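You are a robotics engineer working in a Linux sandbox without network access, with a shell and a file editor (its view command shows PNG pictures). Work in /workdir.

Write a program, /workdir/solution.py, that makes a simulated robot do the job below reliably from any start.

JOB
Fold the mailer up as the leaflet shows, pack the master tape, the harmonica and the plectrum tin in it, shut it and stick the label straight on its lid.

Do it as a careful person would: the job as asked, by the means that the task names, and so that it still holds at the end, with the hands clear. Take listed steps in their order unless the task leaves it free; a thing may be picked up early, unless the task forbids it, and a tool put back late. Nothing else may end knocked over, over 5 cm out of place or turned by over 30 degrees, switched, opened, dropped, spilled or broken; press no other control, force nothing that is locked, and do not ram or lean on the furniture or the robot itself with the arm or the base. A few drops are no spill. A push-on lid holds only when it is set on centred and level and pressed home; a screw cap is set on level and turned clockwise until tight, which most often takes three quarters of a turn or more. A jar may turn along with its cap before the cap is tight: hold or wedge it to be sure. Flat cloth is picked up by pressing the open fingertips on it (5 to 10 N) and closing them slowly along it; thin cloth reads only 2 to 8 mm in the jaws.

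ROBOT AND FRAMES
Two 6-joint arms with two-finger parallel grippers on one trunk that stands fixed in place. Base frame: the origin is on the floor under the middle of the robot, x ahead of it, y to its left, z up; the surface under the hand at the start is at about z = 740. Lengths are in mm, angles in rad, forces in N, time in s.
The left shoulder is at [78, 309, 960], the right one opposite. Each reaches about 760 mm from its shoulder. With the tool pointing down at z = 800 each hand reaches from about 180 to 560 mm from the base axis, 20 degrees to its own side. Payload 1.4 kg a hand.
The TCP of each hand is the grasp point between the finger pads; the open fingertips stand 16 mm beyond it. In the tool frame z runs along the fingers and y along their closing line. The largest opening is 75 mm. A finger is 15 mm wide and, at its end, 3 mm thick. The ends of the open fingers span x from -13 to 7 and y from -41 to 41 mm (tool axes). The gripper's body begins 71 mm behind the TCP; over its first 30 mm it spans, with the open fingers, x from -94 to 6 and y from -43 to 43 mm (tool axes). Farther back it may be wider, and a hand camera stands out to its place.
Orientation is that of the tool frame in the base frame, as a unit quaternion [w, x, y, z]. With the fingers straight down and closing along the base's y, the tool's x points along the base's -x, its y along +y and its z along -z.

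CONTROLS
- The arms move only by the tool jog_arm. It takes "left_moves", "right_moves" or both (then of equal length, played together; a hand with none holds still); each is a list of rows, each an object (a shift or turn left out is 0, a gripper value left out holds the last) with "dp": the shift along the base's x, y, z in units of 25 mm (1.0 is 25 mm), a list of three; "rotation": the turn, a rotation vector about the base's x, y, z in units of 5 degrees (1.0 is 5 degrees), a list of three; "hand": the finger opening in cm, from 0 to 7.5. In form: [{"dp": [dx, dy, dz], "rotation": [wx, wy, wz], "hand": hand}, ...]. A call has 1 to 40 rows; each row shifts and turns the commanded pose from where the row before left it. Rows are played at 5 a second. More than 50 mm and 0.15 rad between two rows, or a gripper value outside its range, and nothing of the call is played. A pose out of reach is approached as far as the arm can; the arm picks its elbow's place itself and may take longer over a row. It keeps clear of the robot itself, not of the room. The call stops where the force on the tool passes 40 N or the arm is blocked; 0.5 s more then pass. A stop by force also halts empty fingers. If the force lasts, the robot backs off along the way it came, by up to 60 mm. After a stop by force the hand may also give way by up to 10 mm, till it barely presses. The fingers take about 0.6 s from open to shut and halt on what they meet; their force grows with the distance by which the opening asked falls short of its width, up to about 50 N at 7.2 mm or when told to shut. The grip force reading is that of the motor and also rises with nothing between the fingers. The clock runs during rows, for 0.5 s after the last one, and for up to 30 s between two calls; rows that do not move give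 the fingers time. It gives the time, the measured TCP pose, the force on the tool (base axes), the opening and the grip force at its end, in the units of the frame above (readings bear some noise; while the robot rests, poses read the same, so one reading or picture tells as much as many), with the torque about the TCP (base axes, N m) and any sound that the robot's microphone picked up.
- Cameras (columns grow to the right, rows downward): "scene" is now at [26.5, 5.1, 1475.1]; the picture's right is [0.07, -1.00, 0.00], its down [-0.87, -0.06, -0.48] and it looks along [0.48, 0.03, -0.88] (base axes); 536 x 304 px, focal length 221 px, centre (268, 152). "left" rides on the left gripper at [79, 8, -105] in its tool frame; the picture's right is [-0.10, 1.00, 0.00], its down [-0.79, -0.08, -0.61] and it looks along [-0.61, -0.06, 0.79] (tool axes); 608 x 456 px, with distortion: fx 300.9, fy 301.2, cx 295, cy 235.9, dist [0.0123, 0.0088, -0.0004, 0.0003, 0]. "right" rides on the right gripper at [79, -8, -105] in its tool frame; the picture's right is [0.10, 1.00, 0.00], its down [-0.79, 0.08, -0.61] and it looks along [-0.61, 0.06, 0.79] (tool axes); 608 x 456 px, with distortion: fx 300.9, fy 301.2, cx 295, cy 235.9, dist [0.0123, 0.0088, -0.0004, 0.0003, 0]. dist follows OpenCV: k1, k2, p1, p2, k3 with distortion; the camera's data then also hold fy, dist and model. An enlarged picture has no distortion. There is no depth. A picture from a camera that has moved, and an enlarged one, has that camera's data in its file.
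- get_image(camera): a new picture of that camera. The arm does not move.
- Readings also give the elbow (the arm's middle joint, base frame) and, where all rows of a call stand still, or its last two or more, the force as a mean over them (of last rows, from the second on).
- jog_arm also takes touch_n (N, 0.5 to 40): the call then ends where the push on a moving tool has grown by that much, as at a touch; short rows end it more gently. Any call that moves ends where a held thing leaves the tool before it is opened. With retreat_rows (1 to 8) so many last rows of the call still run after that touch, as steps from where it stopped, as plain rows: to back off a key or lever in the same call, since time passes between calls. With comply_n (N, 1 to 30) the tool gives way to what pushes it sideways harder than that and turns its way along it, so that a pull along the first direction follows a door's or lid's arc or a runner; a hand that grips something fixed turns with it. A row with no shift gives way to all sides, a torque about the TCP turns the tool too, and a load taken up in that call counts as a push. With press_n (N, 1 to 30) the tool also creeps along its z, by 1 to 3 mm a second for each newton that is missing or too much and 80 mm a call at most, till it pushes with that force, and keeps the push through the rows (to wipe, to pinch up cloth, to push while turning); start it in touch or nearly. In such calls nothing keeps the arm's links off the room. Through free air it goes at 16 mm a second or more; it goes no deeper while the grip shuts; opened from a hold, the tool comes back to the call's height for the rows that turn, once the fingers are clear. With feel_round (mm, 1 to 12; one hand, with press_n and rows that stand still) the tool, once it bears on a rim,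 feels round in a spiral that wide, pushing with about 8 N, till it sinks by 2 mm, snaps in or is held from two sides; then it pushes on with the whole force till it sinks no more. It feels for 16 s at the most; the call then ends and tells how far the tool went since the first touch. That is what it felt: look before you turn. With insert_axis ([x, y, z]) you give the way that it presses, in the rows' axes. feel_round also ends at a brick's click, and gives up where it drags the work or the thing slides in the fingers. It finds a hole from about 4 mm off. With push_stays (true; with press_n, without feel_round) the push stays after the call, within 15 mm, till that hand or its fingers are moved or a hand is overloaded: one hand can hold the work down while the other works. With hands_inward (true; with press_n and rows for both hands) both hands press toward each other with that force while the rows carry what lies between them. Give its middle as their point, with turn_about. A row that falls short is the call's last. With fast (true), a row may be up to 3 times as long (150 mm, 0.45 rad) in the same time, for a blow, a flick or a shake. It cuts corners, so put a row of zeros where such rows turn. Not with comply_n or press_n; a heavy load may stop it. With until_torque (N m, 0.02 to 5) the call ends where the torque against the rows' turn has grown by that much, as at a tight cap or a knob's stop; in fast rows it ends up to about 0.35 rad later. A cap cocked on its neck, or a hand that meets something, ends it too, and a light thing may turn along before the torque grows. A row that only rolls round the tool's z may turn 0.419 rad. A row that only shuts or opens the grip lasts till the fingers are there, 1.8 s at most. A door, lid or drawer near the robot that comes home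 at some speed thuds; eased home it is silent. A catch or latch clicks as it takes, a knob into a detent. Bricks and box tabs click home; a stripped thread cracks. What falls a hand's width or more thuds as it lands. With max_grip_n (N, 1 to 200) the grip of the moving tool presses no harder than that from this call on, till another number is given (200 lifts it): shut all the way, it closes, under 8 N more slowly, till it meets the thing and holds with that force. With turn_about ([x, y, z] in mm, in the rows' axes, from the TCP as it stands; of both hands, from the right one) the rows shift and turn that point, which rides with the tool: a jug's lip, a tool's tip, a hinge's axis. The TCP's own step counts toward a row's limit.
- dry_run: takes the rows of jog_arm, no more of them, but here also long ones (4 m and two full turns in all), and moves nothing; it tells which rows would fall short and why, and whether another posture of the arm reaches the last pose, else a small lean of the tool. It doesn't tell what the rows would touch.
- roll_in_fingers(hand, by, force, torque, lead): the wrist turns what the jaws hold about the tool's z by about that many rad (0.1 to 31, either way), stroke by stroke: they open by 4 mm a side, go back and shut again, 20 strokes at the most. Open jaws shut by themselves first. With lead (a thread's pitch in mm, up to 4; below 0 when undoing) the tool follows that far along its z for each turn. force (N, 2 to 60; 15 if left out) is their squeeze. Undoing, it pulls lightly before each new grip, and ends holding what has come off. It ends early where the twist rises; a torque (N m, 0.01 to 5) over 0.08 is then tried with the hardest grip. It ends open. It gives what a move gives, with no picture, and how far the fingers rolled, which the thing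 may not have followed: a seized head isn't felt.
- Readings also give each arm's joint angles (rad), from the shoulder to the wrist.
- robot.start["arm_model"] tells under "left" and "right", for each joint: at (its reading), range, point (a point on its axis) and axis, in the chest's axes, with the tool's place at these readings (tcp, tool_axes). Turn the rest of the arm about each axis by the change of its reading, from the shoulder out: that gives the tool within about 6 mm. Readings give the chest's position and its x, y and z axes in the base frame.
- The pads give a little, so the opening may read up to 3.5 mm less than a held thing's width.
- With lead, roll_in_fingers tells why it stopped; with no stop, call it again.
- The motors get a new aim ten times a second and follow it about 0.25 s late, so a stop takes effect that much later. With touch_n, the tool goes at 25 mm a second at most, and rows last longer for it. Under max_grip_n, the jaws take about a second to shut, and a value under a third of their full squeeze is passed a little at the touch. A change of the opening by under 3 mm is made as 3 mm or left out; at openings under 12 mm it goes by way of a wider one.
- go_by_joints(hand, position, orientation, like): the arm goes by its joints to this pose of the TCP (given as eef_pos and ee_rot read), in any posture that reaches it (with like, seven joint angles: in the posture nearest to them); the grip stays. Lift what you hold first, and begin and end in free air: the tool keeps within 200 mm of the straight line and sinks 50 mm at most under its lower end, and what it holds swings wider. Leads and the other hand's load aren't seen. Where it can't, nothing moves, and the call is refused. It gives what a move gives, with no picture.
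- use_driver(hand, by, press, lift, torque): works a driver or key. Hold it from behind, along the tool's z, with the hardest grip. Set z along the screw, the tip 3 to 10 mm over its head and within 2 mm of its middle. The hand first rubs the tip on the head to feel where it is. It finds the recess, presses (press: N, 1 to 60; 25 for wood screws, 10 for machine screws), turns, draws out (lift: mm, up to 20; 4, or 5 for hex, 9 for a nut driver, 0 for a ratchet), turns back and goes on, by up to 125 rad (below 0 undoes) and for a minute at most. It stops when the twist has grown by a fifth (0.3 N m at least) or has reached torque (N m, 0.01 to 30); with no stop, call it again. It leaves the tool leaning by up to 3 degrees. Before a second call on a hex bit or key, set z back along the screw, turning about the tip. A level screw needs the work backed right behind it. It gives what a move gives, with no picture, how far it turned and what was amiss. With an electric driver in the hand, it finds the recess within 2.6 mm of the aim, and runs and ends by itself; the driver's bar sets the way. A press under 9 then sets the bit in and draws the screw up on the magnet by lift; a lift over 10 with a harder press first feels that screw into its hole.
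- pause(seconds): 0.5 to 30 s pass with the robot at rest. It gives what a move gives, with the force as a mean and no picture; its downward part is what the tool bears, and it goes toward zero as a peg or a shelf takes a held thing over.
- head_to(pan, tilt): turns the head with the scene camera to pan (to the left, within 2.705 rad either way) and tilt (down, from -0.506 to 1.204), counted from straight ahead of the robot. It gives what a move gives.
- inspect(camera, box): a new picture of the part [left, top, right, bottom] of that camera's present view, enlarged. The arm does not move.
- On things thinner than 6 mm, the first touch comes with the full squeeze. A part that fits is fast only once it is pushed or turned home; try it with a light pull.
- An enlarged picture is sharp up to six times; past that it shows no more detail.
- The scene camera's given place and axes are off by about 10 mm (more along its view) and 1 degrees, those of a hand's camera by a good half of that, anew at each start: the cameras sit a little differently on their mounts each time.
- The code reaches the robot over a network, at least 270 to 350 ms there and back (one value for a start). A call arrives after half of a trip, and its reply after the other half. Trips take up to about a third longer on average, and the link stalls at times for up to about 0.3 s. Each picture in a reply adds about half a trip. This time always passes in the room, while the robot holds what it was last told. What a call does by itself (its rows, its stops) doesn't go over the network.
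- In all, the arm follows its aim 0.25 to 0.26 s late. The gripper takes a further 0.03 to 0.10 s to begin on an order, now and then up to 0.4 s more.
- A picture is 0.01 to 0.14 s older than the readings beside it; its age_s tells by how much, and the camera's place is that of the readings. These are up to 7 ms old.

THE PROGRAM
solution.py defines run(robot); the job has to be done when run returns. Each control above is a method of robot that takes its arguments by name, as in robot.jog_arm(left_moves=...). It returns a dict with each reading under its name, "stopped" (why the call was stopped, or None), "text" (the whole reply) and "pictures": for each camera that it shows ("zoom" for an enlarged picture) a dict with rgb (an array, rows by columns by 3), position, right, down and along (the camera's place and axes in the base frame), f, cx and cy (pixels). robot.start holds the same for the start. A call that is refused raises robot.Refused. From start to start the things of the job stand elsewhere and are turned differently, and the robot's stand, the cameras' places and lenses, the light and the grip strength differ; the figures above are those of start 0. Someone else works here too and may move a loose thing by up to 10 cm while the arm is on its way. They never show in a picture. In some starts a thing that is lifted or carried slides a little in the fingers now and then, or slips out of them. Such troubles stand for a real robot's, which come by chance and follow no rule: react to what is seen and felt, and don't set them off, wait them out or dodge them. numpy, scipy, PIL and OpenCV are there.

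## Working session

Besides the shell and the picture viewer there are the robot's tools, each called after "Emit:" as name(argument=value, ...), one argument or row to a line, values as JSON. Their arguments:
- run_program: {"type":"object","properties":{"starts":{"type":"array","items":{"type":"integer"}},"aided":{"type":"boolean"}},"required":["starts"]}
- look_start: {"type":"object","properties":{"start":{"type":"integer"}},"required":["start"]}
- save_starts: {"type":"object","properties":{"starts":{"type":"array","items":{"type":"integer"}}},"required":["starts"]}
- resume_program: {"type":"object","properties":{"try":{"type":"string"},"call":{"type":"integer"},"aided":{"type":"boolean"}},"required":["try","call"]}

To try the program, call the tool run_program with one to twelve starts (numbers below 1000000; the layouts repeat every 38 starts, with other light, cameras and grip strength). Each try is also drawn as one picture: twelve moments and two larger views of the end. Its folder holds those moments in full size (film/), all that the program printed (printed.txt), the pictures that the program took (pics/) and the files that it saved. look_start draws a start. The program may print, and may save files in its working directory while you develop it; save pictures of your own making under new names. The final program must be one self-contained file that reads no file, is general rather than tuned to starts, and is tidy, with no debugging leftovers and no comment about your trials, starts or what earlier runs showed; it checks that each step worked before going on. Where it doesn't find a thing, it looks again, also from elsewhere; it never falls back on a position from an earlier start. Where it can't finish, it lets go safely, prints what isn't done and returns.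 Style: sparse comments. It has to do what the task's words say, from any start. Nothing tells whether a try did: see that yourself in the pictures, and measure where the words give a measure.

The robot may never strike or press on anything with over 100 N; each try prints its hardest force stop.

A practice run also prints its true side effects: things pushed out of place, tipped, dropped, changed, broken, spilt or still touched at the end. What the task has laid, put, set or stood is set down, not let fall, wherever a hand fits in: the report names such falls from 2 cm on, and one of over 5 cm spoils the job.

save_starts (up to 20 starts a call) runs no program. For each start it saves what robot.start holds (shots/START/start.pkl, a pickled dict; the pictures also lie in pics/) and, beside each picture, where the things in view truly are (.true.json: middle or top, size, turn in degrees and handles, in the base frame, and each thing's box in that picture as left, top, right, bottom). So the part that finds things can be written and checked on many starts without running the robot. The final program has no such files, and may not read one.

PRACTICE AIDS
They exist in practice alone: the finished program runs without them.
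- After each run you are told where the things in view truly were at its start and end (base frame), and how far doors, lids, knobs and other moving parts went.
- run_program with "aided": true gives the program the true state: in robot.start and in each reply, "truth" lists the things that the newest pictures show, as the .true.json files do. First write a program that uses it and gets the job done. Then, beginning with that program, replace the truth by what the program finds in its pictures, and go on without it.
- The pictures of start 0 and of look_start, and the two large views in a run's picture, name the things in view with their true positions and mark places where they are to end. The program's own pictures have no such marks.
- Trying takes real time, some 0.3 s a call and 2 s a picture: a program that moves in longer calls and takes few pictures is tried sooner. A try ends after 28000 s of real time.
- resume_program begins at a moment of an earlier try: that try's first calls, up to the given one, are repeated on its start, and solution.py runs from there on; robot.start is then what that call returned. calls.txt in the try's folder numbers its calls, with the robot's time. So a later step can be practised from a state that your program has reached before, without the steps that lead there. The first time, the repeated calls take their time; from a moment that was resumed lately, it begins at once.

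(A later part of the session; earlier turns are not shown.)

```bash
cd /workdir; cat arm.py rig.py geo.py
```

```text
from model import *
from functools import lru_cache

TABLE = 740.
HANDS = ('left', 'right')
FRICTION = np.radians([.35, .37, .34, .59, .65, .61])
LOAD_FRICTION = np.radians([.094, .094, .1, .33, .6, .5])
SAG = np.radians([0, .023, .033, 0, 0, 0])
STIFFNESS = np.array([80., 80., 80., 10., 10., 10.])
STRAIN = 74
DELAY = np.array([.3, .3, .3, .75, .75, .75])
FINGER = [(16, -4, 2.5), (-8, -28, 6), (-35, -54, 19), (-49, -78, 27), (-51, -93, 28), (-66, -93, 28)]
TIP, RAIL = np.array([1., 0, 16]), np.array([6., 0, -66])
MODEL_MEAN = np.r_[np.zeros(18), 0, 0, .08, .3, .3, .1, -.15, -.08, -.03, 0, -.05, -.07]
MODEL_SIGMA = np.r_[[10] * 3, 1, 1, 1.5, 1.5, 1, 1, 3, 2, 2, 4, 4, 10, [.5] * 3, .02, .05, .08, .15, .15, .1, [.1] * 6]


def block(x, y, z):
    return np.array([(a, b, c) for a in x for b in y for c in z], float)


BALL = np.vstack([np.eye(3), -np.eye(3), block(*[(-.58, .58)] * 3)])


def hand_parts(opening):
    """Convex pieces of the gripper and its camera, in the tool frame."""
    parts = []
    for s in (-1, 1):
        cuts = [block((x, 6), (s * opening / 2, s * (opening / 2 + t)), (z,)) for z, x, t in FINGER]
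        parts += [np.vstack(pair) for pair in zip(cuts, cuts[1:])]
    return parts + [block((-94, 6), (-44, 44), (-66, -86)), block((-73, -15), (-29, 29), (-86, -140)),
                    block((-94, -70), (-16, 16), (-86, -104)), block((-20, 70), (-12, 12), (-113, -123)),
                    block((66, 98), (-22, 22), (-102, -134))]


def filled(part, step=20):
    """Points throughout a piece that is given by its eight corners."""
    p = part.reshape(2, 2, 2, 3)
    for axis in range(3):
        a, b = np.moveaxis(p, axis, 0)
        p = np.moveaxis(np.linspace(a, b, int(np.abs(b - a).max() / step) + 2), 0, axis)
    return p.reshape(-1, 3)


@lru_cache(None)
def hand_points(opening):
    return np.vstack([filled(p) for p in hand_parts(opening)])


def arm_points(hand, q, opening):
    points, _, T = chain(hand, q)
    spine = [*points[1:5], apply(T, (-44, 0, -140))]
    links = [np.linspace(a, b, n)[:, None] + r * BALL for a, b, n, r in zip(spine, spine[1:], (8, 9, 3, 3), (45, 42, 38, 33))]
    return np.vstack([apply(T, hand_points(round(opening)))] + [p.reshape(-1, 3) for p in links])


def gravity_torque(points, axes, T):
    masses = ((1, (points[1] + points[2]) / 2, 1.4), (2, (points[2] + points[3]) / 2, 1.), (3, points[4], .45),
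              (4, points[5], .4), (5, apply(T, (-30, 0, -100)), .8))
    out = np.zeros(6)
    for last, c, m in masses:
        d = c - points[:last + 1]
        out[:last + 1] += .00981 * m * (d[:, 0] * axes[:last + 1, 1] - d[:, 1] * axes[:last + 1, 0])
    return out


def between(A, B, t):
    return pose(A[:3, 3] + t * (B[:3, 3] - A[:3, 3]), turn(t * rotvec(B[:3, :3] @ A[:3, :3].T)) @ A[:3, :3])


def gap(A, B):
    return np.linalg.norm(A[:3, 3] - B[:3, 3]), np.degrees(np.linalg.norm(rotvec(A[:3, :3] @ B[:3, :3].T)))


def read_pose(reply, hand):
    w = reply[hand + '_ee_rot']
    return pose(reply[hand + '_eef_pos'], Rot.from_quat([*w[1:], w[0]]).as_matrix())


class Arm:
    """One arm: what its motors read, where that truly puts the hand, and what to command."""
    load, contact = np.zeros((0, 3)), TIP

    def __init__(self, hand, reply):
        self.hand, self.side = hand, SIDE[hand]
        self.model = MODEL_MEAN.copy()
        self.command = read_pose(reply, hand)
        self.mount = inv(self.command) @ View(reply['pictures'][hand]).T
        self.read(reply)
        self.grip = self.opening
        self.way = np.zeros(6)
        self.aim = self.at
        self.push = np.zeros(3)
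        self.sightings, self.fingers, self.lost = [], None, False

    def read(self, reply):
        self.q = ik(self.hand, read_pose(reply, self.hand))[0]
        self.lag = ik(self.hand, self.command)[0] - self.q
        self.opening = reply[self.hand + '_opening']
        self.felt = np.array(reply.get(self.hand + '_mean force', reply[self.hand + '_wrist_force']))

    def true_pose(self, q, way, model=None):
        m = self.model if model is None else model
        off = m[6:12] + m[18:24] * gravity_torque(*chain(self.hand, q)) + m[24:] * way
        centre = pose((380, 0, 800))
        return centre @ nudge(m[:6]) @ inv(centre) @ chain(self.hand, q + np.radians(off))[2]

    @property
    def slack(self):
        return np.clip(np.degrees(self.lag) / .4, -1, 1)

    @property
    def at(self):
        return self.true_pose(self.q, self.slack)

    def lens(self, model=None):
        return self.mount @ nudge((self.model if model is None else model)[12:18])

    def joints_for(self, T, way=0):
        N = T
        for _ in range(3):
            q, margin = ik(self.hand, N)
            N = N @ inv(self.true_pose(q, way)) @ T if margin > -.3 and np.allclose(chain(self.hand, q)[2], N, atol=1) else N
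        return ik(self.hand, N)

    def margin(self, T):
        return self.joints_for(T)[1]

    def yielding(self, q, force, way=0):
        """How far each motor has to be driven past q for the joints to move this way and the hand to push with this force."""
        points, axes, T = chain(self.hand, q)
        torque, weight = np.cross(axes, apply(T, self.contact) - points) @ force / 1000, gravity_torque(points, axes, T)
        torque *= STRAIN / max(STRAIN, np.linalg.norm(self.compliance(q, 0 * TIP, self.contact) @ force))
        return torque / STIFFNESS + way * (FRICTION + LOAD_FRICTION * np.abs(torque - weight)) - SAG * weight

    def compliance(self, q, point=TIP, contact=TIP):
        """How far a point of the hand gives to a force on the contact, in mm/N."""
        points, axes, T = chain(self.hand, q)
        moved, pushed = (np.cross(axes, apply(T, p) - points) for p in (point, contact))
        return moved.T @ (pushed / STIFFNESS[:, None]) / 1000

    def rows(self, poses, pushes):
        """Commanded poses that lead the joints' friction and delay, so that the hand itself follows the given ones."""
        path, drive = [self.q], []
        for T, push in zip(poses, pushes):
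            q = self.joints_for(T, self.way)[0]
            self.way = np.clip(self.way + (q - path[-1]) / np.radians(.12), -1, 1)
            path.append(q)
            drive.append(q + self.yielding(q, push, self.way))
        for i in range(len(drive) - 1):
            drive[i] += DELAY * (path[i + 2] - path[i]) / 2
        return [chain(self.hand, np.clip(u, Q_LOW + .004, Q_HIGH - .004))[2] for u in drive]

    def links(self):
        points, _, _ = chain(self.hand, self.q)
        shift = self.at[:3, 3] - chain(self.hand, self.q)[2][:3, 3]
        return [np.vstack([points[i] + shift + r * BALL, points[i + 1] + shift + r * BALL])
                for i, r in ((1, 50), (2, 62), (3, 62), (4, 50))]
import re
from arm import *
from scipy.optimize import least_squares
from scipy.spatial import cKDTree

DOWN = np.array([0, 0, -1.])
UP = -DOWN
BODY = np.array([155, 850.])
BULK = np.array([(84, 0, -119, 28), (-41, 0, -54, 80.)])
LEVER = np.array([450, 450, 380, 250, 200, 100.])


class Failed(Exception):
    pass


def log(*a):
    pass


def body_room(T):
    """How far a hand is from where the robot would stop it for its own body."""
    return ((apply(T, BULK[:, :3])[:, ::2] - BODY).max(1) - BULK[:, 3]).min()


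class Rig:
    """Motion and pictures, in a frame in which the table top is level at z = TABLE."""
    clicks = 0

    def __init__(self, robot):
        self.robot, self.reply = robot, robot.start
        self.left, self.right = self.arms = [Arm(h, robot.start) for h in HANDS]
        self.head = View(robot.start['pictures']['scene'])
        self.head_fix, self.woods, self.things, self.empty = np.eye(4), {}, {}, {}

    def call(self, name, **arguments):
        try:
            reply = getattr(self.robot, name)(**arguments)
        except self.robot.Refused as refusal:
            raise Failed(refusal)
        self.clicks += str(reply.get('heard')).count('click')
        return reply

    def move(self, goals, speed=30, spin=7, grip=None, push=None, rest=0, **options):
        """Lead the arms through lists of true poses, openings and fingertip forces; speed and spin are mm and degrees a row."""
        grip, push = grip or {}, push or {}
        goals = {a: [g] if isinstance(g, np.ndarray) else list(g) for a, g in goals.items()}
        for a in (*grip, *push):
            goals.setdefault(a, [a.aim])
        forces = {a: np.reshape(push.get(a, a.push), (-1, 3)).astype(float) for a in goals}
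        paths, pushes, marks = {a: [] for a in goals}, {a: [] for a in goals}, [0]
        for i in range(max(map(len, goals.values()))):
            legs = {a: (g[min(i, len(g) - 1)], forces[a][min(i, len(forces[a]) - 1)]) for a, g in goals.items()}
            n = int(np.ceil(max(max(*np.array(gap(a.aim, T)) / (speed, spin), np.linalg.norm(F - a.push) / 4, .5)
                                for a, (T, F) in legs.items()) - 1e-6))
            for a, (T, F) in legs.items():
                paths[a] += [between(a.aim, T, (k + 1) / n) for k in range(n)]
                pushes[a] += [a.push + (F - a.push) * (k + 1) / n for k in range(n)]
                a.aim, a.push = T, F
            marks.append(marks[-1] + n)
        openings = {a: np.interp(range(marks[-1] + 1), marks, [a.grip, *g]) if np.ndim(g) else [g] for a, g in grip.items()}
        for a in grip:
            a.grip = openings[a][-1]
        return self.play({a: a.rows(paths[a], pushes[a]) for a in goals}, openings, max(rest, any(map(np.ndim, grip.values()))), **options)

    def play(self, plans, openings, rest=0, **options):
        """Send commanded poses and openings to the robot. After a harmless halt the rest is sent anew."""
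        count, shortfall = max(map(len, plans.values())), 0
        steps = [{a: (p[min(i, count - 1)], openings[a][i] if i < len(openings.get(a, ())) else None) for a, p in plans.items()}
                 for i in range(count + rest)]
        while steps:
            rows, marks = {a: [] for a in steps[0]}, []
            for i, step in enumerate(steps):
                n = int(max(max(np.array(gap(a.command, T)) / (49, 8.5)) for a, (T, _) in step.items())) + 1
                if len(marks) + n > 40:
                    break
                for a in rows:
                    T, width = step.get(a, (a.command, None))
                    row = {'dp': ((T[:3, 3] - a.command[:3, 3]) / 25 / n).round(5).tolist(),
                           'rotation': (np.degrees(rotvec(T[:3, :3] @ a.command[:3, :3].T)) / 5 / n).round(5).tolist()}
                    rows[a] += [row if width is None else dict(row, hand=float(np.clip(width, 0, 75)) / 10)] * n
                    a.command = T
                marks += [(i, [a.command for a in self.arms])] * n
            self.reply = self.call('jog_arm', **{a.hand + '_moves': r for a, r in rows.items()}, **options)
            stopped = self.reply['stopped']
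            short = re.findall(r'(left|right) hand out of reach.*row (\d+):.*short by ([\d.]+) mm', self.reply['text'])
            shortfall += sum(float(mm) + 3 for *_, mm in short)
            ends = [int(row) for row in re.findall(r'in row (\d+)', stopped or '') + [row for _, row, _ in short]]
            last, commands = marks[min([len(marks), *ends]) - 1]
            fault = shortfall > 25 or stopped and ('held thing left' not in stopped or any(len(a.load) for a in self.arms))
            for a, T in zip(self.arms, commands):
                a.command = read_pose(self.reply, a.hand) if stopped else T
                a.lost |= bool(stopped or short)
                a.read(self.reply)
            if fault:
                for a in self.arms:
                    a.aim, a.way, a.push = a.at, np.zeros(6), np.zeros(3)
                raise Failed(stopped or 'a hand could not get to its aim')
            steps = steps[last + (not stopped):]
            if stopped:
                steps[0] = {**{a: (T, None) for a, T in zip(self.arms, commands)}, **steps[0]}

    def resync(self, a):
        """In free air: give the arm an absolute aim, so that its commanded pose is known again."""
        T = read_pose(self.reply, a.hand)
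        x, y, z, w = Rot.from_matrix(T[:3, :3]).as_quat()
        self.reply = self.call('go_by_joints', hand=a.hand, position=T[:3, 3].tolist(), orientation=[w, x, y, z],
                               like=list(self.reply[a.hand + '_joint angles']))
        a.command, a.lost = T, False
        a.read(self.reply)

    def swing(self, goals, **options):
        """Go straight in joint space."""
        paths = {}
        for a, T in goals.items():
            q0, q1 = ik(a.hand, a.aim)[0], ik(a.hand, T)[0]
            paths[a] = [chain(a.hand, q0 + (q1 - q0) * t)[2] for t in np.linspace(0, 1, 5)[1:]]
        return self.move(paths, **{'speed': 45, 'spin': 8, **options})

    def travel(self, a, goal, obstacles, opening=None, **options):
        """Go through free air, round the obstacles and the other arm."""
        if a.lost:
            self.resync(a)
        other = self.arms[a is self.left]
        tree = cKDTree(np.vstack([obstacles, arm_points(other.hand, ik(other.hand, other.aim)[0], other.opening)]))
        width = max(a.opening, opening or 0)
        stops = [ik(a.hand, T)[0] for T in (a.aim, goal)]

        def room(q):
            T = chain(a.hand, q)[2]
            p = np.vstack([arm_points(a.hand, q, width), apply(T, a.load)])
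            return min(tree.query(p, distance_upper_bound=40)[0].min(), p[:, 2].min() - TABLE, (p[:, ::2] - BODY).max(1).min(), body_room(T) + 12)

        def span(p, q):
            return np.linalg.norm((p - q) * LEVER)
        ends = [(q, room(q)) for q in stops]

        def roomy(q, wanted):
            return room(q) > min(wanted, *(r - 4 + span(q, end) / 8 for end, r in ends))

        @lru_cache(None)
        def clear(i, j, wanted):
            way = np.linspace(stops[i], stops[j], int(span(stops[i], stops[j]) / 20) + 2)[1:-1]
            return all(roomy(q, wanted) for q in np.roll(way, len(way) // 2, 0))
        dice = np.random.default_rng(0)
        for wanted in (35, 35, 35, 24, 24, 14, 14, 6):
            routes = sorted(((0, i, j, 1) for i in range(len(stops)) for j in range(len(stops))),
                            key=lambda r: sum(span(stops[i], stops[j]) for i, j in zip(r, r[1:])))
            route = next((r for r in routes if all(clear(*sorted(r[k:k + 2]), wanted) for k in (0, 2, 1))), None)
            if route:
                break
            for _ in range(50):
                q = stops[0] + (stops[1] - stops[0]) * np.clip(dice.uniform(-.3, 1.3), 0, 1) + dice.normal(size=6) * dice.uniform(20, 130) / LEVER.clip(250)
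                if min((q - Q_LOW).min(), (Q_HIGH - q).min(), q[2] - .4) > .09 and roomy(q, wanted + 3):
                    stops.append(q)
        else:
            raise Failed('the %s arm found no free way' % a.hand)
        way = [q for i, j in zip(route, route[1:]) if i != j for q in np.linspace(stops[i], stops[j], int(span(stops[i], stops[j]) / 80) + 2)[1:]]
        log('travel', a.hand, route, wanted, len(stops), round(sum(span(stops[i], stops[j]) for i, j in zip(route, route[1:]))), [round(min(r, 99)) for _, r in ends])
        return self.move({a: [chain(a.hand, q)[2] for q in way]}, grip=None if opening is None else {a: opening}, **{'speed': 42, 'spin': 8, **options})

    def grip(self, a, opening, rest=3, **options):
        self.play({a: [a.command]}, {a: [opening]}, rest, **options)
        a.grip = opening

    def lead(self, a, steps, most=4., stray=22, **options):
        """Go through (pose, expected force) steps, and learn from each miss what force the work really takes."""
        extra = np.zeros(3)
        for T, push in steps:
            for _ in range(3):
                self.move({a: T}, push={a: push + extra}, rest=1, **options)
                miss = apply(T, TIP) - apply(a.at, TIP)
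                log('lead', miss, extra, self.angles())
                if np.linalg.norm(miss) > stray:
                    raise Failed('the %s hand was held off its way' % a.hand)
                extra = extra + .6 * np.linalg.solve(a.compliance(a.q) + np.eye(3), miss)
                extra *= most / max(np.linalg.norm(extra), most)
                if np.linalg.norm(miss) < 6:
                    break

    def look(self, camera, box=None):
        if box is None:
            reply = self.call('get_image', camera=camera)
        else:
            reply = self.call('inspect', camera=camera, box=[float(b) for b in box])
        view = View(next(iter(reply['pictures'].values())))
        if camera == 'scene':
            view.T = view.T @ self.head_fix
        else:
            a = self.arms[HANDS.index(camera)]
            view.T = a.at @ a.lens()
        hidden = np.zeros(view.size[::-1], np.uint8)
        parts = [block((100, 168), (-350, 350), (TABLE, 855))] * (camera == 'scene')
        for a in self.arms:
            hand = [apply(a.at, p) for p in hand_parts(a.opening)]
            parts += hand[:-3] if a.hand == camera else hand + a.links()
        for p in parts:
            if apply(inv(view.T), p)[:, 2].min() > 5:
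                cv2.fillConvexPoly(hidden, cv2.convexHull(view.project(p).clip(-5e3, 5e3).astype(np.int32)), 1)
        view.hidden = cv2.dilate(hidden, np.ones((9, 9), np.uint8))
        if camera not in self.woods:
            self.woods[camera] = view.wood_tint(grid((360, -450), (760, 450), 8, TABLE))
        view.wood = self.woods[camera]
        return view

    def turn_head(self, pan, tilt):
        self.call('head_to', pan=pan, tilt=tilt)
        self.head = self.look('scene')
        return self.head

    def zoom(self, points, margin=10):
        """An enlarged picture from the head that holds these points."""
        uv = self.head.project(np.array(points))
        lo, hi = uv.min(0) - margin, uv.max(0) + margin
        return self.look('scene', [*np.maximum(lo, 0), *np.minimum(hi, self.head.size)])


def grid(lo, hi, step, z):
    X, Y = np.meshgrid(np.arange(lo[0], hi[0], step), np.arange(lo[1], hi[1], step))
    return np.stack([X, Y, np.full(X.shape, z)], -1)


def level(x, y, yaw, z=TABLE):
    return pose((x, y, z), rz(np.radians(yaw)))


def yaw_of(T):
    return np.degrees(np.arctan2(T[1, 0], T[0, 0]))


def wrap(angle, period=360):
    return (angle + period / 2) % period - period / 2


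def park_pose(a):
    return pose((250, 420 * a.side, 1000), tool_axes(DOWN, (-1, 0, 0)))
from rig import *

EDGE = np.array([-7, 2.8, 13.])


def axes(out, near, spin, side=1):
    """Fingers down, camera toward -y; then spun, leaned toward -y and leaned outward (degrees)."""
    out, near, spin = np.radians([out * side, near * side ** 0, spin * side])
    return ry(out) @ rx(near) @ rz(spin) @ tool_axes(DOWN, (0, -1, 0))


def flap_axes(lean, twist, spin, way):
    lean, twist, spin = np.radians([lean, twist * way, spin * way])
    return ry(lean) @ rx(twist) @ rz(spin) @ tool_axes(DOWN, (0, -way, 0))


def placed(frame, point, R, tip=TIP):
    R = frame[:3, :3] @ R
    return pose(apply(frame, point) - R @ tip, R)


def crease(box, x, y, outward):
    return box @ level(x, y, outward, 1.5)


def polar(angle, r, y=0., behind=0.):
    return ry(-np.radians(angle)) @ (r, y, -behind)
```

```bash
cd /workdir; cat see.py room.py plan.py
```

```text
from geo import *
from collections import namedtuple

Thing = namedtuple('Thing', 'name size inside ring')
TAPE = Thing('master tape', (80, 58, 16), dict(red=1, white=.3, grey=.3, brown=.3, maroon=.2), dict(red=1))
TIN = Thing('plectrum tin', (60, 46, 16), dict(green=1, yellow=1, teal=.2, white=.1, grey=.1), dict(green=1, teal=.3))
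HARMONICA = Thing('harmonica', (100, 27, 18), dict(white=1, grey=1, yellow=.8, brown=.8, dark=.3), dict(white=1, grey=1, red=1, green=1, dark=.7))
LABEL = Thing('label', (64, 90, 0), dict(white=1, grey=-.2), dict(white=1, teal=.3))
TRAY = Thing('tray', (138, 298, 8), dict(purple=1, red=.5, green=.5, white=.2, grey=.2, yellow=.3, brown=.2), dict(purple=1, maroon=1))


def corners(thing):
    x, y, z = np.array(thing.size) / 2
    return block((-x, x), (-y, y), (-z, z))


def search(view, thing, z, near, reach):
    """The best place for a level thing whose middle is at height z, and how well it matches there."""
    step, half = min(thing.size[:2]) / 16, np.array(thing.size[:2]) / 2
    n = int(np.linalg.norm(half) / step) + 8
    points = grid(np.subtract(near[:2], reach + n * step), np.add(near[:2], reach + n * step), step, z + thing.size[2] / 2)
    uv = view.project(points)
    inside, ring = ((view.sample(view.weighed(**w), uv) * view.inside(uv)).astype('f4') for w in (dict(thing.inside, other=-.5), thing.ring))
    cells = grid((-n, -n), (n + 1, n + 1), 1, 0) * step
    best = (-9,)
    for yaw in range(0, 180, 6):
        out = (np.abs(cells @ rz(np.radians(yaw)))[..., :2] - half).max(-1) / step
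        a, b = ((mask / mask.sum()).astype('f4') for mask in (out < 0, (out > 3) & (out < 6)))
        _, value, _, (i, j) = cv2.minMaxLoc(cv2.matchTemplate(inside, a, cv2.TM_CCORR) - cv2.matchTemplate(ring, b, cv2.TM_CCORR))
        best = max(best, (value, *points[j + n, i + n, :2], yaw))
    return level(*best[1:], z), best[0]


def fit_block(view, thing, state, sigma, reaches=(12, 8, 5, 3, 3)):
    """Fit the outline of a block to its colours; returns its pose and the share of the outline that agrees."""
    image = np.sign(view.weighed(**dict(thing.inside, other=-1)))
    sigma, box = np.array(sigma, float), corners(thing)
    x = np.zeros(len(sigma))
    for reach in reaches:
        T = state(x * sigma)
        scale = view.f[0] / apply(inv(view.T), T[:3, 3])[2]
        hull = box[cv2.convexHull(view.project(apply(T, box)).astype('f4'), returnPoints=False)[:, 0]]
        pairs = [(p + (q - p) * t, unit(q - p)) for p, q in zip(hull, np.roll(hull, -1, 0)) if np.any(p != q)
                 for t in np.linspace(.12, .88, int(np.linalg.norm(q - p) / 4))]
        points, ways = np.array(pairs).transpose(1, 0, 2)
        uv = view.project(apply(T, points))
        d = view.project(apply(T, points + ways)) - uv
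        n = d[:, ::-1] * (1, -1) / np.linalg.norm(d, axis=1, keepdims=True)
        line = uv[:, None] + np.linspace(-reach, reach, 21)[:, None] * scale * n[:, None]
        profile = view.sample(image, line) * view.inside(line)
        ok = (profile != 0).mean(1) > .9
        if ok.sum() < 8:
            return T, 0
        seen = uv + profile.mean(1, keepdims=True) * reach * scale * n

        def errors(y):
            return np.sum((view.project(apply(state(y * sigma), points)) - seen) * n, 1)[ok] / scale
        x = least_squares(lambda y: np.r_[errors(y), y], x, loss='soft_l1', f_scale=reach / 4).x
    return state(x * sigma), np.sum(np.abs(errors(x)) < 2) / max(ok.sum(), .6 * len(ok))


def spot(view, thing, z, near, reach):
    T, match = search(view, thing, z, near, reach)
    T, share = fit_block(view, thing, lambda x: T @ level(*x, 0), (15, 15, 15))
    return T, match, share
from see import *

MIDDLE = np.array([450., 0])


class Mailer:
    def __init__(self, T, angles=()):
        self.T, self.angles, self.contents = T, dict(angles), []

    def outlines(self):
        return [apply(self.T @ P, [(x, y, 0) for x, y in PANELS[n][3]]) for n, P in panel_poses(self.angles).items()]

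    def points(self):
        return np.vstack(self.outlines())

    def cloud(self):
        return np.vstack([apply(self.T @ P, CLOUDS[n]) for n, P in panel_poses(self.angles).items()])

    def distance(self, T):
        return np.linalg.norm(self.points() - Mailer(T, self.angles).points(), axis=1).max()


def teal_score(view):
    return (2 * view.teal.astype('f4') - 1) * (view.hidden == 0)


def seek(view, m, reach, turn):
    """Coarse search for the mailer in its present shape; returns the share of it that shows teal."""
    step, n, eye = 5, 90, view.T[:3, 3]
    points = grid(m.T[:2, 3] - reach - n * step, m.T[:2, 3] + reach + n * step, step, TABLE)
    uv = view.project(points)
    score = (view.sample(teal_score(view), uv) * view.inside(uv)).astype('f4')
    best = (-np.inf,)
    for yaw in yaw_of(m.T) + np.arange(-turn, turn + 1, 4):
        shape = np.zeros((2 * n + 1, 2 * n + 1), np.uint8)
        for p in Mailer(level(*m.T[:2, 3], yaw), m.angles).outlines():
            shadow = eye + (p - eye) * (TABLE - eye[2]) / (p[:, 2:] - eye[2]) - m.T[:3, 3]
            cv2.fillPoly(shape, [np.round((shadow[:, :2] / step + n) * 8).astype(np.int32)], 1, shift=3)
        _, value, _, (i, j) = cv2.minMaxLoc(cv2.matchTemplate(score, shape.astype('f4'), cv2.TM_CCORR))
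        best = max(best, (value, value / shape.sum(), *points[j + n, i + n, :2], yaw))
    m.T = level(*best[2:])
    return best[1]


def find_table(view):
    """The frame of the table top and its extents."""
    tint = np.abs(view.tint - view.wood)
    wood = (tint[..., 0] < .14) & (tint[..., 1] < .035) & (tint[..., 2] < .45)
    score = np.where(wood, 1, view.weighed(-.7, teal=0, white=0, purple=0)).astype('f4')
    cells, best = grid((-450, -1100), (800, 1100), 10, 0), (-1e9,)
    for yaw in range(-20, 21, 2):
        uv = view.project(apply(level(*MIDDLE, yaw), cells))
        S = view.sample(score, uv) * view.inside(uv) - .01
        sums = (S[70:150].sum(0).cumsum(), 45), (S[:, 35:85].sum(1).cumsum(), 110)
        (x0, x1), (y0, y1) = [(c[:k].argmin() + 1, k + c[k:].argmax()) for c, k in sums]
        best = max(best, (S[y0:y1, x0:x1].sum(), yaw, *cells[y0, x0, :2], *cells[y1, x1, :2]))
    return level(*MIDDLE, best[1]), np.array(best[2:4]), np.array(best[4:])


def find_leaflet(view):
    points = grid((300, -600), (1000, 600), 10, TABLE)
    uv = view.project(points)
    white = (view.sample(view.weighed(white=1), uv) > .5) & view.inside(uv)
    _, parts, stats, _ = cv2.connectedComponentsWithStats(cv2.morphologyEx(white.astype(np.uint8), cv2.MORPH_OPEN, np.ones((2, 2))))
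    leaflet = np.isin(parts, 1 + np.flatnonzero(stats[1:, cv2.CC_STAT_AREA] > 200))
    front = points[leaflet & (leaflet.cumsum(1) < 3)]
    return np.vstack([front + (z / 6, 0, z) for z in range(0, 400, 15)])


def survey(rig, view):
    frame, lo, hi = rig.table = find_table(view)
    sides = [((hi[0], hi[0] + 1), (lo[1], hi[1]))] + [((lo[0], hi[0]), (y, y + 1)) for y in (lo[1] - 30, hi[1])]
    rig.things['walls'] = apply(frame, np.vstack([filled(block(x, y, (0, 600)), 30) for x, y in sides]))
    rig.things['leaflet'] = find_leaflet(view)


def on_table(rig, points):
    """How far the points lie inside the table's edge."""
    frame, lo, hi = rig.table
    p = apply(inv(frame), points)[..., :2]
    return np.minimum(p - lo, hi - p).min(-1)


def solid(T, x, y, height):
    return apply(level(*T[:2, 3], yaw_of(T)), filled(block(x, y, (0, height)), 10))


def note_tray(rig, T):
    rig.tray, rig.things['tray'] = T, solid(T, (-70, 70), (-150, 150), 22)


def note_label(rig, T):
    rig.label = T if T[0, 1] > 0 else T @ level(0, 0, 180, 0)
    rig.things['feeder'] = np.vstack([solid(rig.label, (-60, 60), (-20, 98), 75), apply(rig.label, filled(corners(LABEL), 10))])


def obstacles(rig, *without):
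    return np.vstack([np.zeros((0, 3))] + [p for name, p in rig.things.items() if name not in without])
from room import *
from copy import copy
from itertools import product

ROOM = 25
PRESS_SPOTS = np.array([(x, y, 2) for x, y in both_sides([(190, 0), (135, 0), (85, -85), (85, 85), (80, 185), (30, 255), (35, -85), (35, 160), (50, 0)])])


def hand_axes(a, out=0, near=0, spin=0):
    """Fingers down, camera toward the robot; then spun, leaned toward the robot and leaned to the arm's own side."""
    out, near, spin = np.radians([out * a.side, near, spin * a.side])
    return rx(-out) @ ry(-near) @ rz(-spin) @ tool_axes(DOWN, (-1, 0, 0))


def tip_pose(point, R, tip=TIP):
    return pose(np.array(point, float) - R @ tip, R)


def raised(T, by):
    return pose(UP * by) @ T


def backed(T, by):
    return T @ pose((0, 0, -by))


def go(rig, m, a, T, opening=None, **options):
    rig.travel(a, T, np.vstack([m.cloud(), obstacles(rig)]), opening, **options)


def stand_by(rig, m, *arms):
    for a in arms or rig.arms:
        go(rig, m, a, tip_pose((290, 260 * a.side, TABLE + 200), hand_axes(a, 46, 22, 60)), rest=1)


def room_at(tree, a, T, opening=0, push=0 * UP, margin=0):
    """The least room in mm that a hand has: to things, to the robot's body and, at 3 mm a degree, to the joints' limits."""
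    q, play = a.joints_for(T)
    u, hand = q + a.yielding(q, push), hand_points(round(opening))
    return min(3 * np.degrees(min(play, (u - Q_LOW).min(), (Q_HIGH - u).min())),
               body_room(chain(a.hand, u)[2]) + 5, tree.query(apply(T, hand), distance_upper_bound=ROOM + margin)[0].min() - margin)


class Cramped(Exception):
    pass


class Phantom(Arm):
    at = property(lambda self: self.aim)


class Rehearsal:
    """Stands in for the rig: moves nothing, and keeps the least room that a piece of work leaves."""

    def __init__(self, rig, m, tree, needed):
        vars(self).update(vars(rig), things=dict(rig.things), m=m, tree=tree, needed=needed, room=ROOM, heard=0)
        self.left, self.right = self.arms = [copy(a) for a in rig.arms]
        for a in self.arms:
            a.__class__ = Phantom

    @property
    def clicks(self):
        self.heard += 2
        return self.heard

    def angles(self): return ''
    def zoom(self, *a, **k): pass
    look = show = watch = zoom

    def note(self, room):
        self.room = min(self.room, room)
        if self.room <= self.needed:
            raise Cramped

    def move(self, goals, grip=None, push=None, **_):
        for a, opening in (grip or {}).items():
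            self.grip(a, np.max(opening))
        for a, poses in goals.items():
            poses, pushes = np.reshape(poses, (-1, 4, 4)), np.reshape((push or {}).get(a, a.push), (-1, 3))
            for i, T in enumerate(poses):
                a.aim, a.push = T, pushes[min(i, len(pushes) - 1)]
                self.note(room_at(self.tree, a, T, a.opening, a.push))

    def travel(self, a, goal, _, opening=None, **__):
        self.move({a: goal}, {a: a.opening if opening is None else opening}, {a: 0 * UP})

    def lead(self, a, steps, **_):
        self.move({a: [T for T, _ in steps]}, push={a: [F for _, F in steps]})

    def grip(self, a, opening, *_, **__):
        a.opening = max(opening, 2)


def choose(rig, m, work, options, things=None):
    """Rehearse the work for (cost, arguments) options; returns the arguments that leave most room for their cost, and that room."""
    tree, best = cKDTree(obstacles(rig) if things is None else things), (-np.inf, None, None)
    for cost, arguments in sorted(options, key=lambda o: o[0]):
        if ROOM - cost <= best[0]:
            break
        trial = Rehearsal(rig, Mailer(m.T, m.angles), tree, best[0] + cost)
        try:
            work(trial, trial.m, *arguments)
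            best = (trial.room - cost, arguments, trial.room)
        except Cramped:
            pass
    return best[1:]


def places(x, y, yaw):
    return [(np.linalg.norm((dx, dy / 2, 4 * turn)) / 8, level(x + dx, y + dy, yaw + turn))
            for dx, dy, turn in product(range(-45, 46, 15), range(-160, 161, 20), (-10, -5, 0, 5, 10))]


def place_for(rig, m, options, *steps):
    """Where the mailer should stand for these steps, and the room that it leaves there."""
    def work(rig, m, T):
        m.T = T
        rig.note(on_table(rig, T[:3, 3]) - 40)
        rig.note(rig.tree.query(m.cloud()[::2], distance_upper_bound=ROOM)[0].min() + 5)
        for step in steps:
            step(rig, m)
    (T,), room = choose(rig, m, work, [(cost, (T,)) for cost, T in options])
    log('place', len(options), T[:2, 3], yaw_of(T), 'room', room)
    return T, room


def slide_path(rig, m, goal):
    """Poses that lead the mailer to the goal, turning it about its middle, clear of the things round it."""
    shape = apply(inv(m.T), m.cloud())[::3]
    middle, tree = shape.mean(0) * (1, 1, 0), cKDTree(obstacles(rig, 'walls'))
    ends, paths = [apply(T, middle)[:2] for T in (m.T, goal)], []
    least = wrap(yaw_of(goal) - yaw_of(m.T))
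    for turn in (least, least - 360 * np.sign(least))[:1 + (abs(least) > 100)]:
        yaws = yaw_of(m.T) + np.linspace(0, turn, int(max(abs(turn) / 9, gap(goal, m.T)[0] / 30)) + 3)

        def poses(x):
            return [level(*p, yaw) @ pose(-middle) for p, yaw in zip([*x.reshape(-1, 2), ends[1]], yaws[1:])]

        def costs(x):
            near = [np.maximum(25 - tree.query(apply(T, shape), distance_upper_bound=25)[0], 0) for T in poses(x)]
            return np.r_[np.diff([ends[0], *x.reshape(-1, 2), ends[1]], axis=0).ravel(), np.linalg.norm(near, 4, axis=1)]
        result = least_squares(costs, np.linspace(*ends, len(yaws))[1:-1].ravel(), diff_step=3e-3, max_nfev=8)
        paths.append((result.cost + 20 * abs(turn), poses(result.x)))
    return min(paths, key=lambda p: p[0])[1]


def pressing(a, p):
    """The shut fingers lean so that the edge of one pad lies on the card."""
    x, y = p[0] - 60, p[1] * a.side - 300
    heading = np.clip(np.degrees(np.arctan2(y, x)) - np.interp(np.hypot(x, y), (200, 500), (90, 0)), -90, 15)
    return tip_pose(p, rot(UP, (heading + 90) * a.side) @ hand_axes(a, 42))


def press_spots(rig, m, path):
    """How far along the path two fingertips can lead the flat blank in one go, and their poses on the way."""
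    tree = cKDTree(obstacles(rig))
    tracks = np.array([apply(T, PRESS_SPOTS) for T in (m.T, *path[:6])])

    pushes = np.stack([drag_forces(track) for track in tracks.swapaxes(0, 1)], 1)

    def room(a, p, push):
        T = pressing(a, p)
        strain = np.linalg.norm(a.compliance(ik(a.hand, T)[0], 0 * TIP) @ (11 * DOWN))
        return min(room_at(tree, a, T, 0, push), room_at(tree, a, T, 0, 11 * DOWN), on_table(rig, p) - 10, 15 - (strain - STRAIN) / 4)
    fits = [np.minimum.accumulate([[room(a, *spot) for spot in zip(*stage)] for stage in zip(tracks, pushes)]) for a in rig.arms]
    apart = np.minimum.accumulate(tracks[:, :, None, 1] - tracks[:, None, :, 1])
    worth = np.minimum(np.minimum(fits[0][:, :, None], fits[1][:, None]), 15) * 20 + np.linalg.norm(PRESS_SPOTS[:, None] - PRESS_SPOTS, axis=2)
    worth = (worth + apart.clip(None, 250) / 3 + 40 * np.arange(len(worth))[:, None, None])[1:]
    for n, i, j in zip(*np.unravel_index(np.argsort(-worth, None), worth.shape)):
        if apart[n + 1, i, j] > 40 and all(hand_gap(rig, *map(pressing, rig.arms, track[[i, j]])) > 45 for track in tracks[:n + 2]):
            log('spots', n + 1, len(path), PRESS_SPOTS[i], PRESS_SPOTS[j], fits[0][n + 1, i], fits[1][n + 1, j], apart[n + 1, i, j])
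            return path[n], {a: [pressing(a, p) for p in tracks[:n + 2, k]] for a, k in zip(rig.arms, (i, j))}
    raise Failed('the hands found no room on the blank')


def hand_gap(rig, *poses):
    left, right = (arm_points(a.hand, ik(a.hand, T)[0], 0) for a, T in zip(rig.arms, poses))
    return cKDTree(left).query(right, distance_upper_bound=60)[0].min()


def drag_forces(track):
    return np.array([11 * (DOWN + .5 * unit(d + 1e-6)) for d in np.gradient(track, axis=0)])


def drag(rig, poses):
    """Press the fingertips on the card and slide it over the table."""
    rig.move({a: raised(p[0], 14) for a, p in poses.items()}, speed=20)
    rig.move({a: [p[0]] * 2 for a, p in poses.items()}, push={a: [DOWN * 0, DOWN * 11] for a in poses}, speed=6, rest=1)
    rig.move(poses, push={a: drag_forces([apply(T, TIP) for T in p]) for a, p in poses.items()}, speed=11, rest=2)
    rig.move({a: [raised(p[-1], z) for z in (0, 6, 70)] for a, p in poses.items()}, push={a: [DOWN * 2, DOWN * 0] for a in poses}, speed=20)
```

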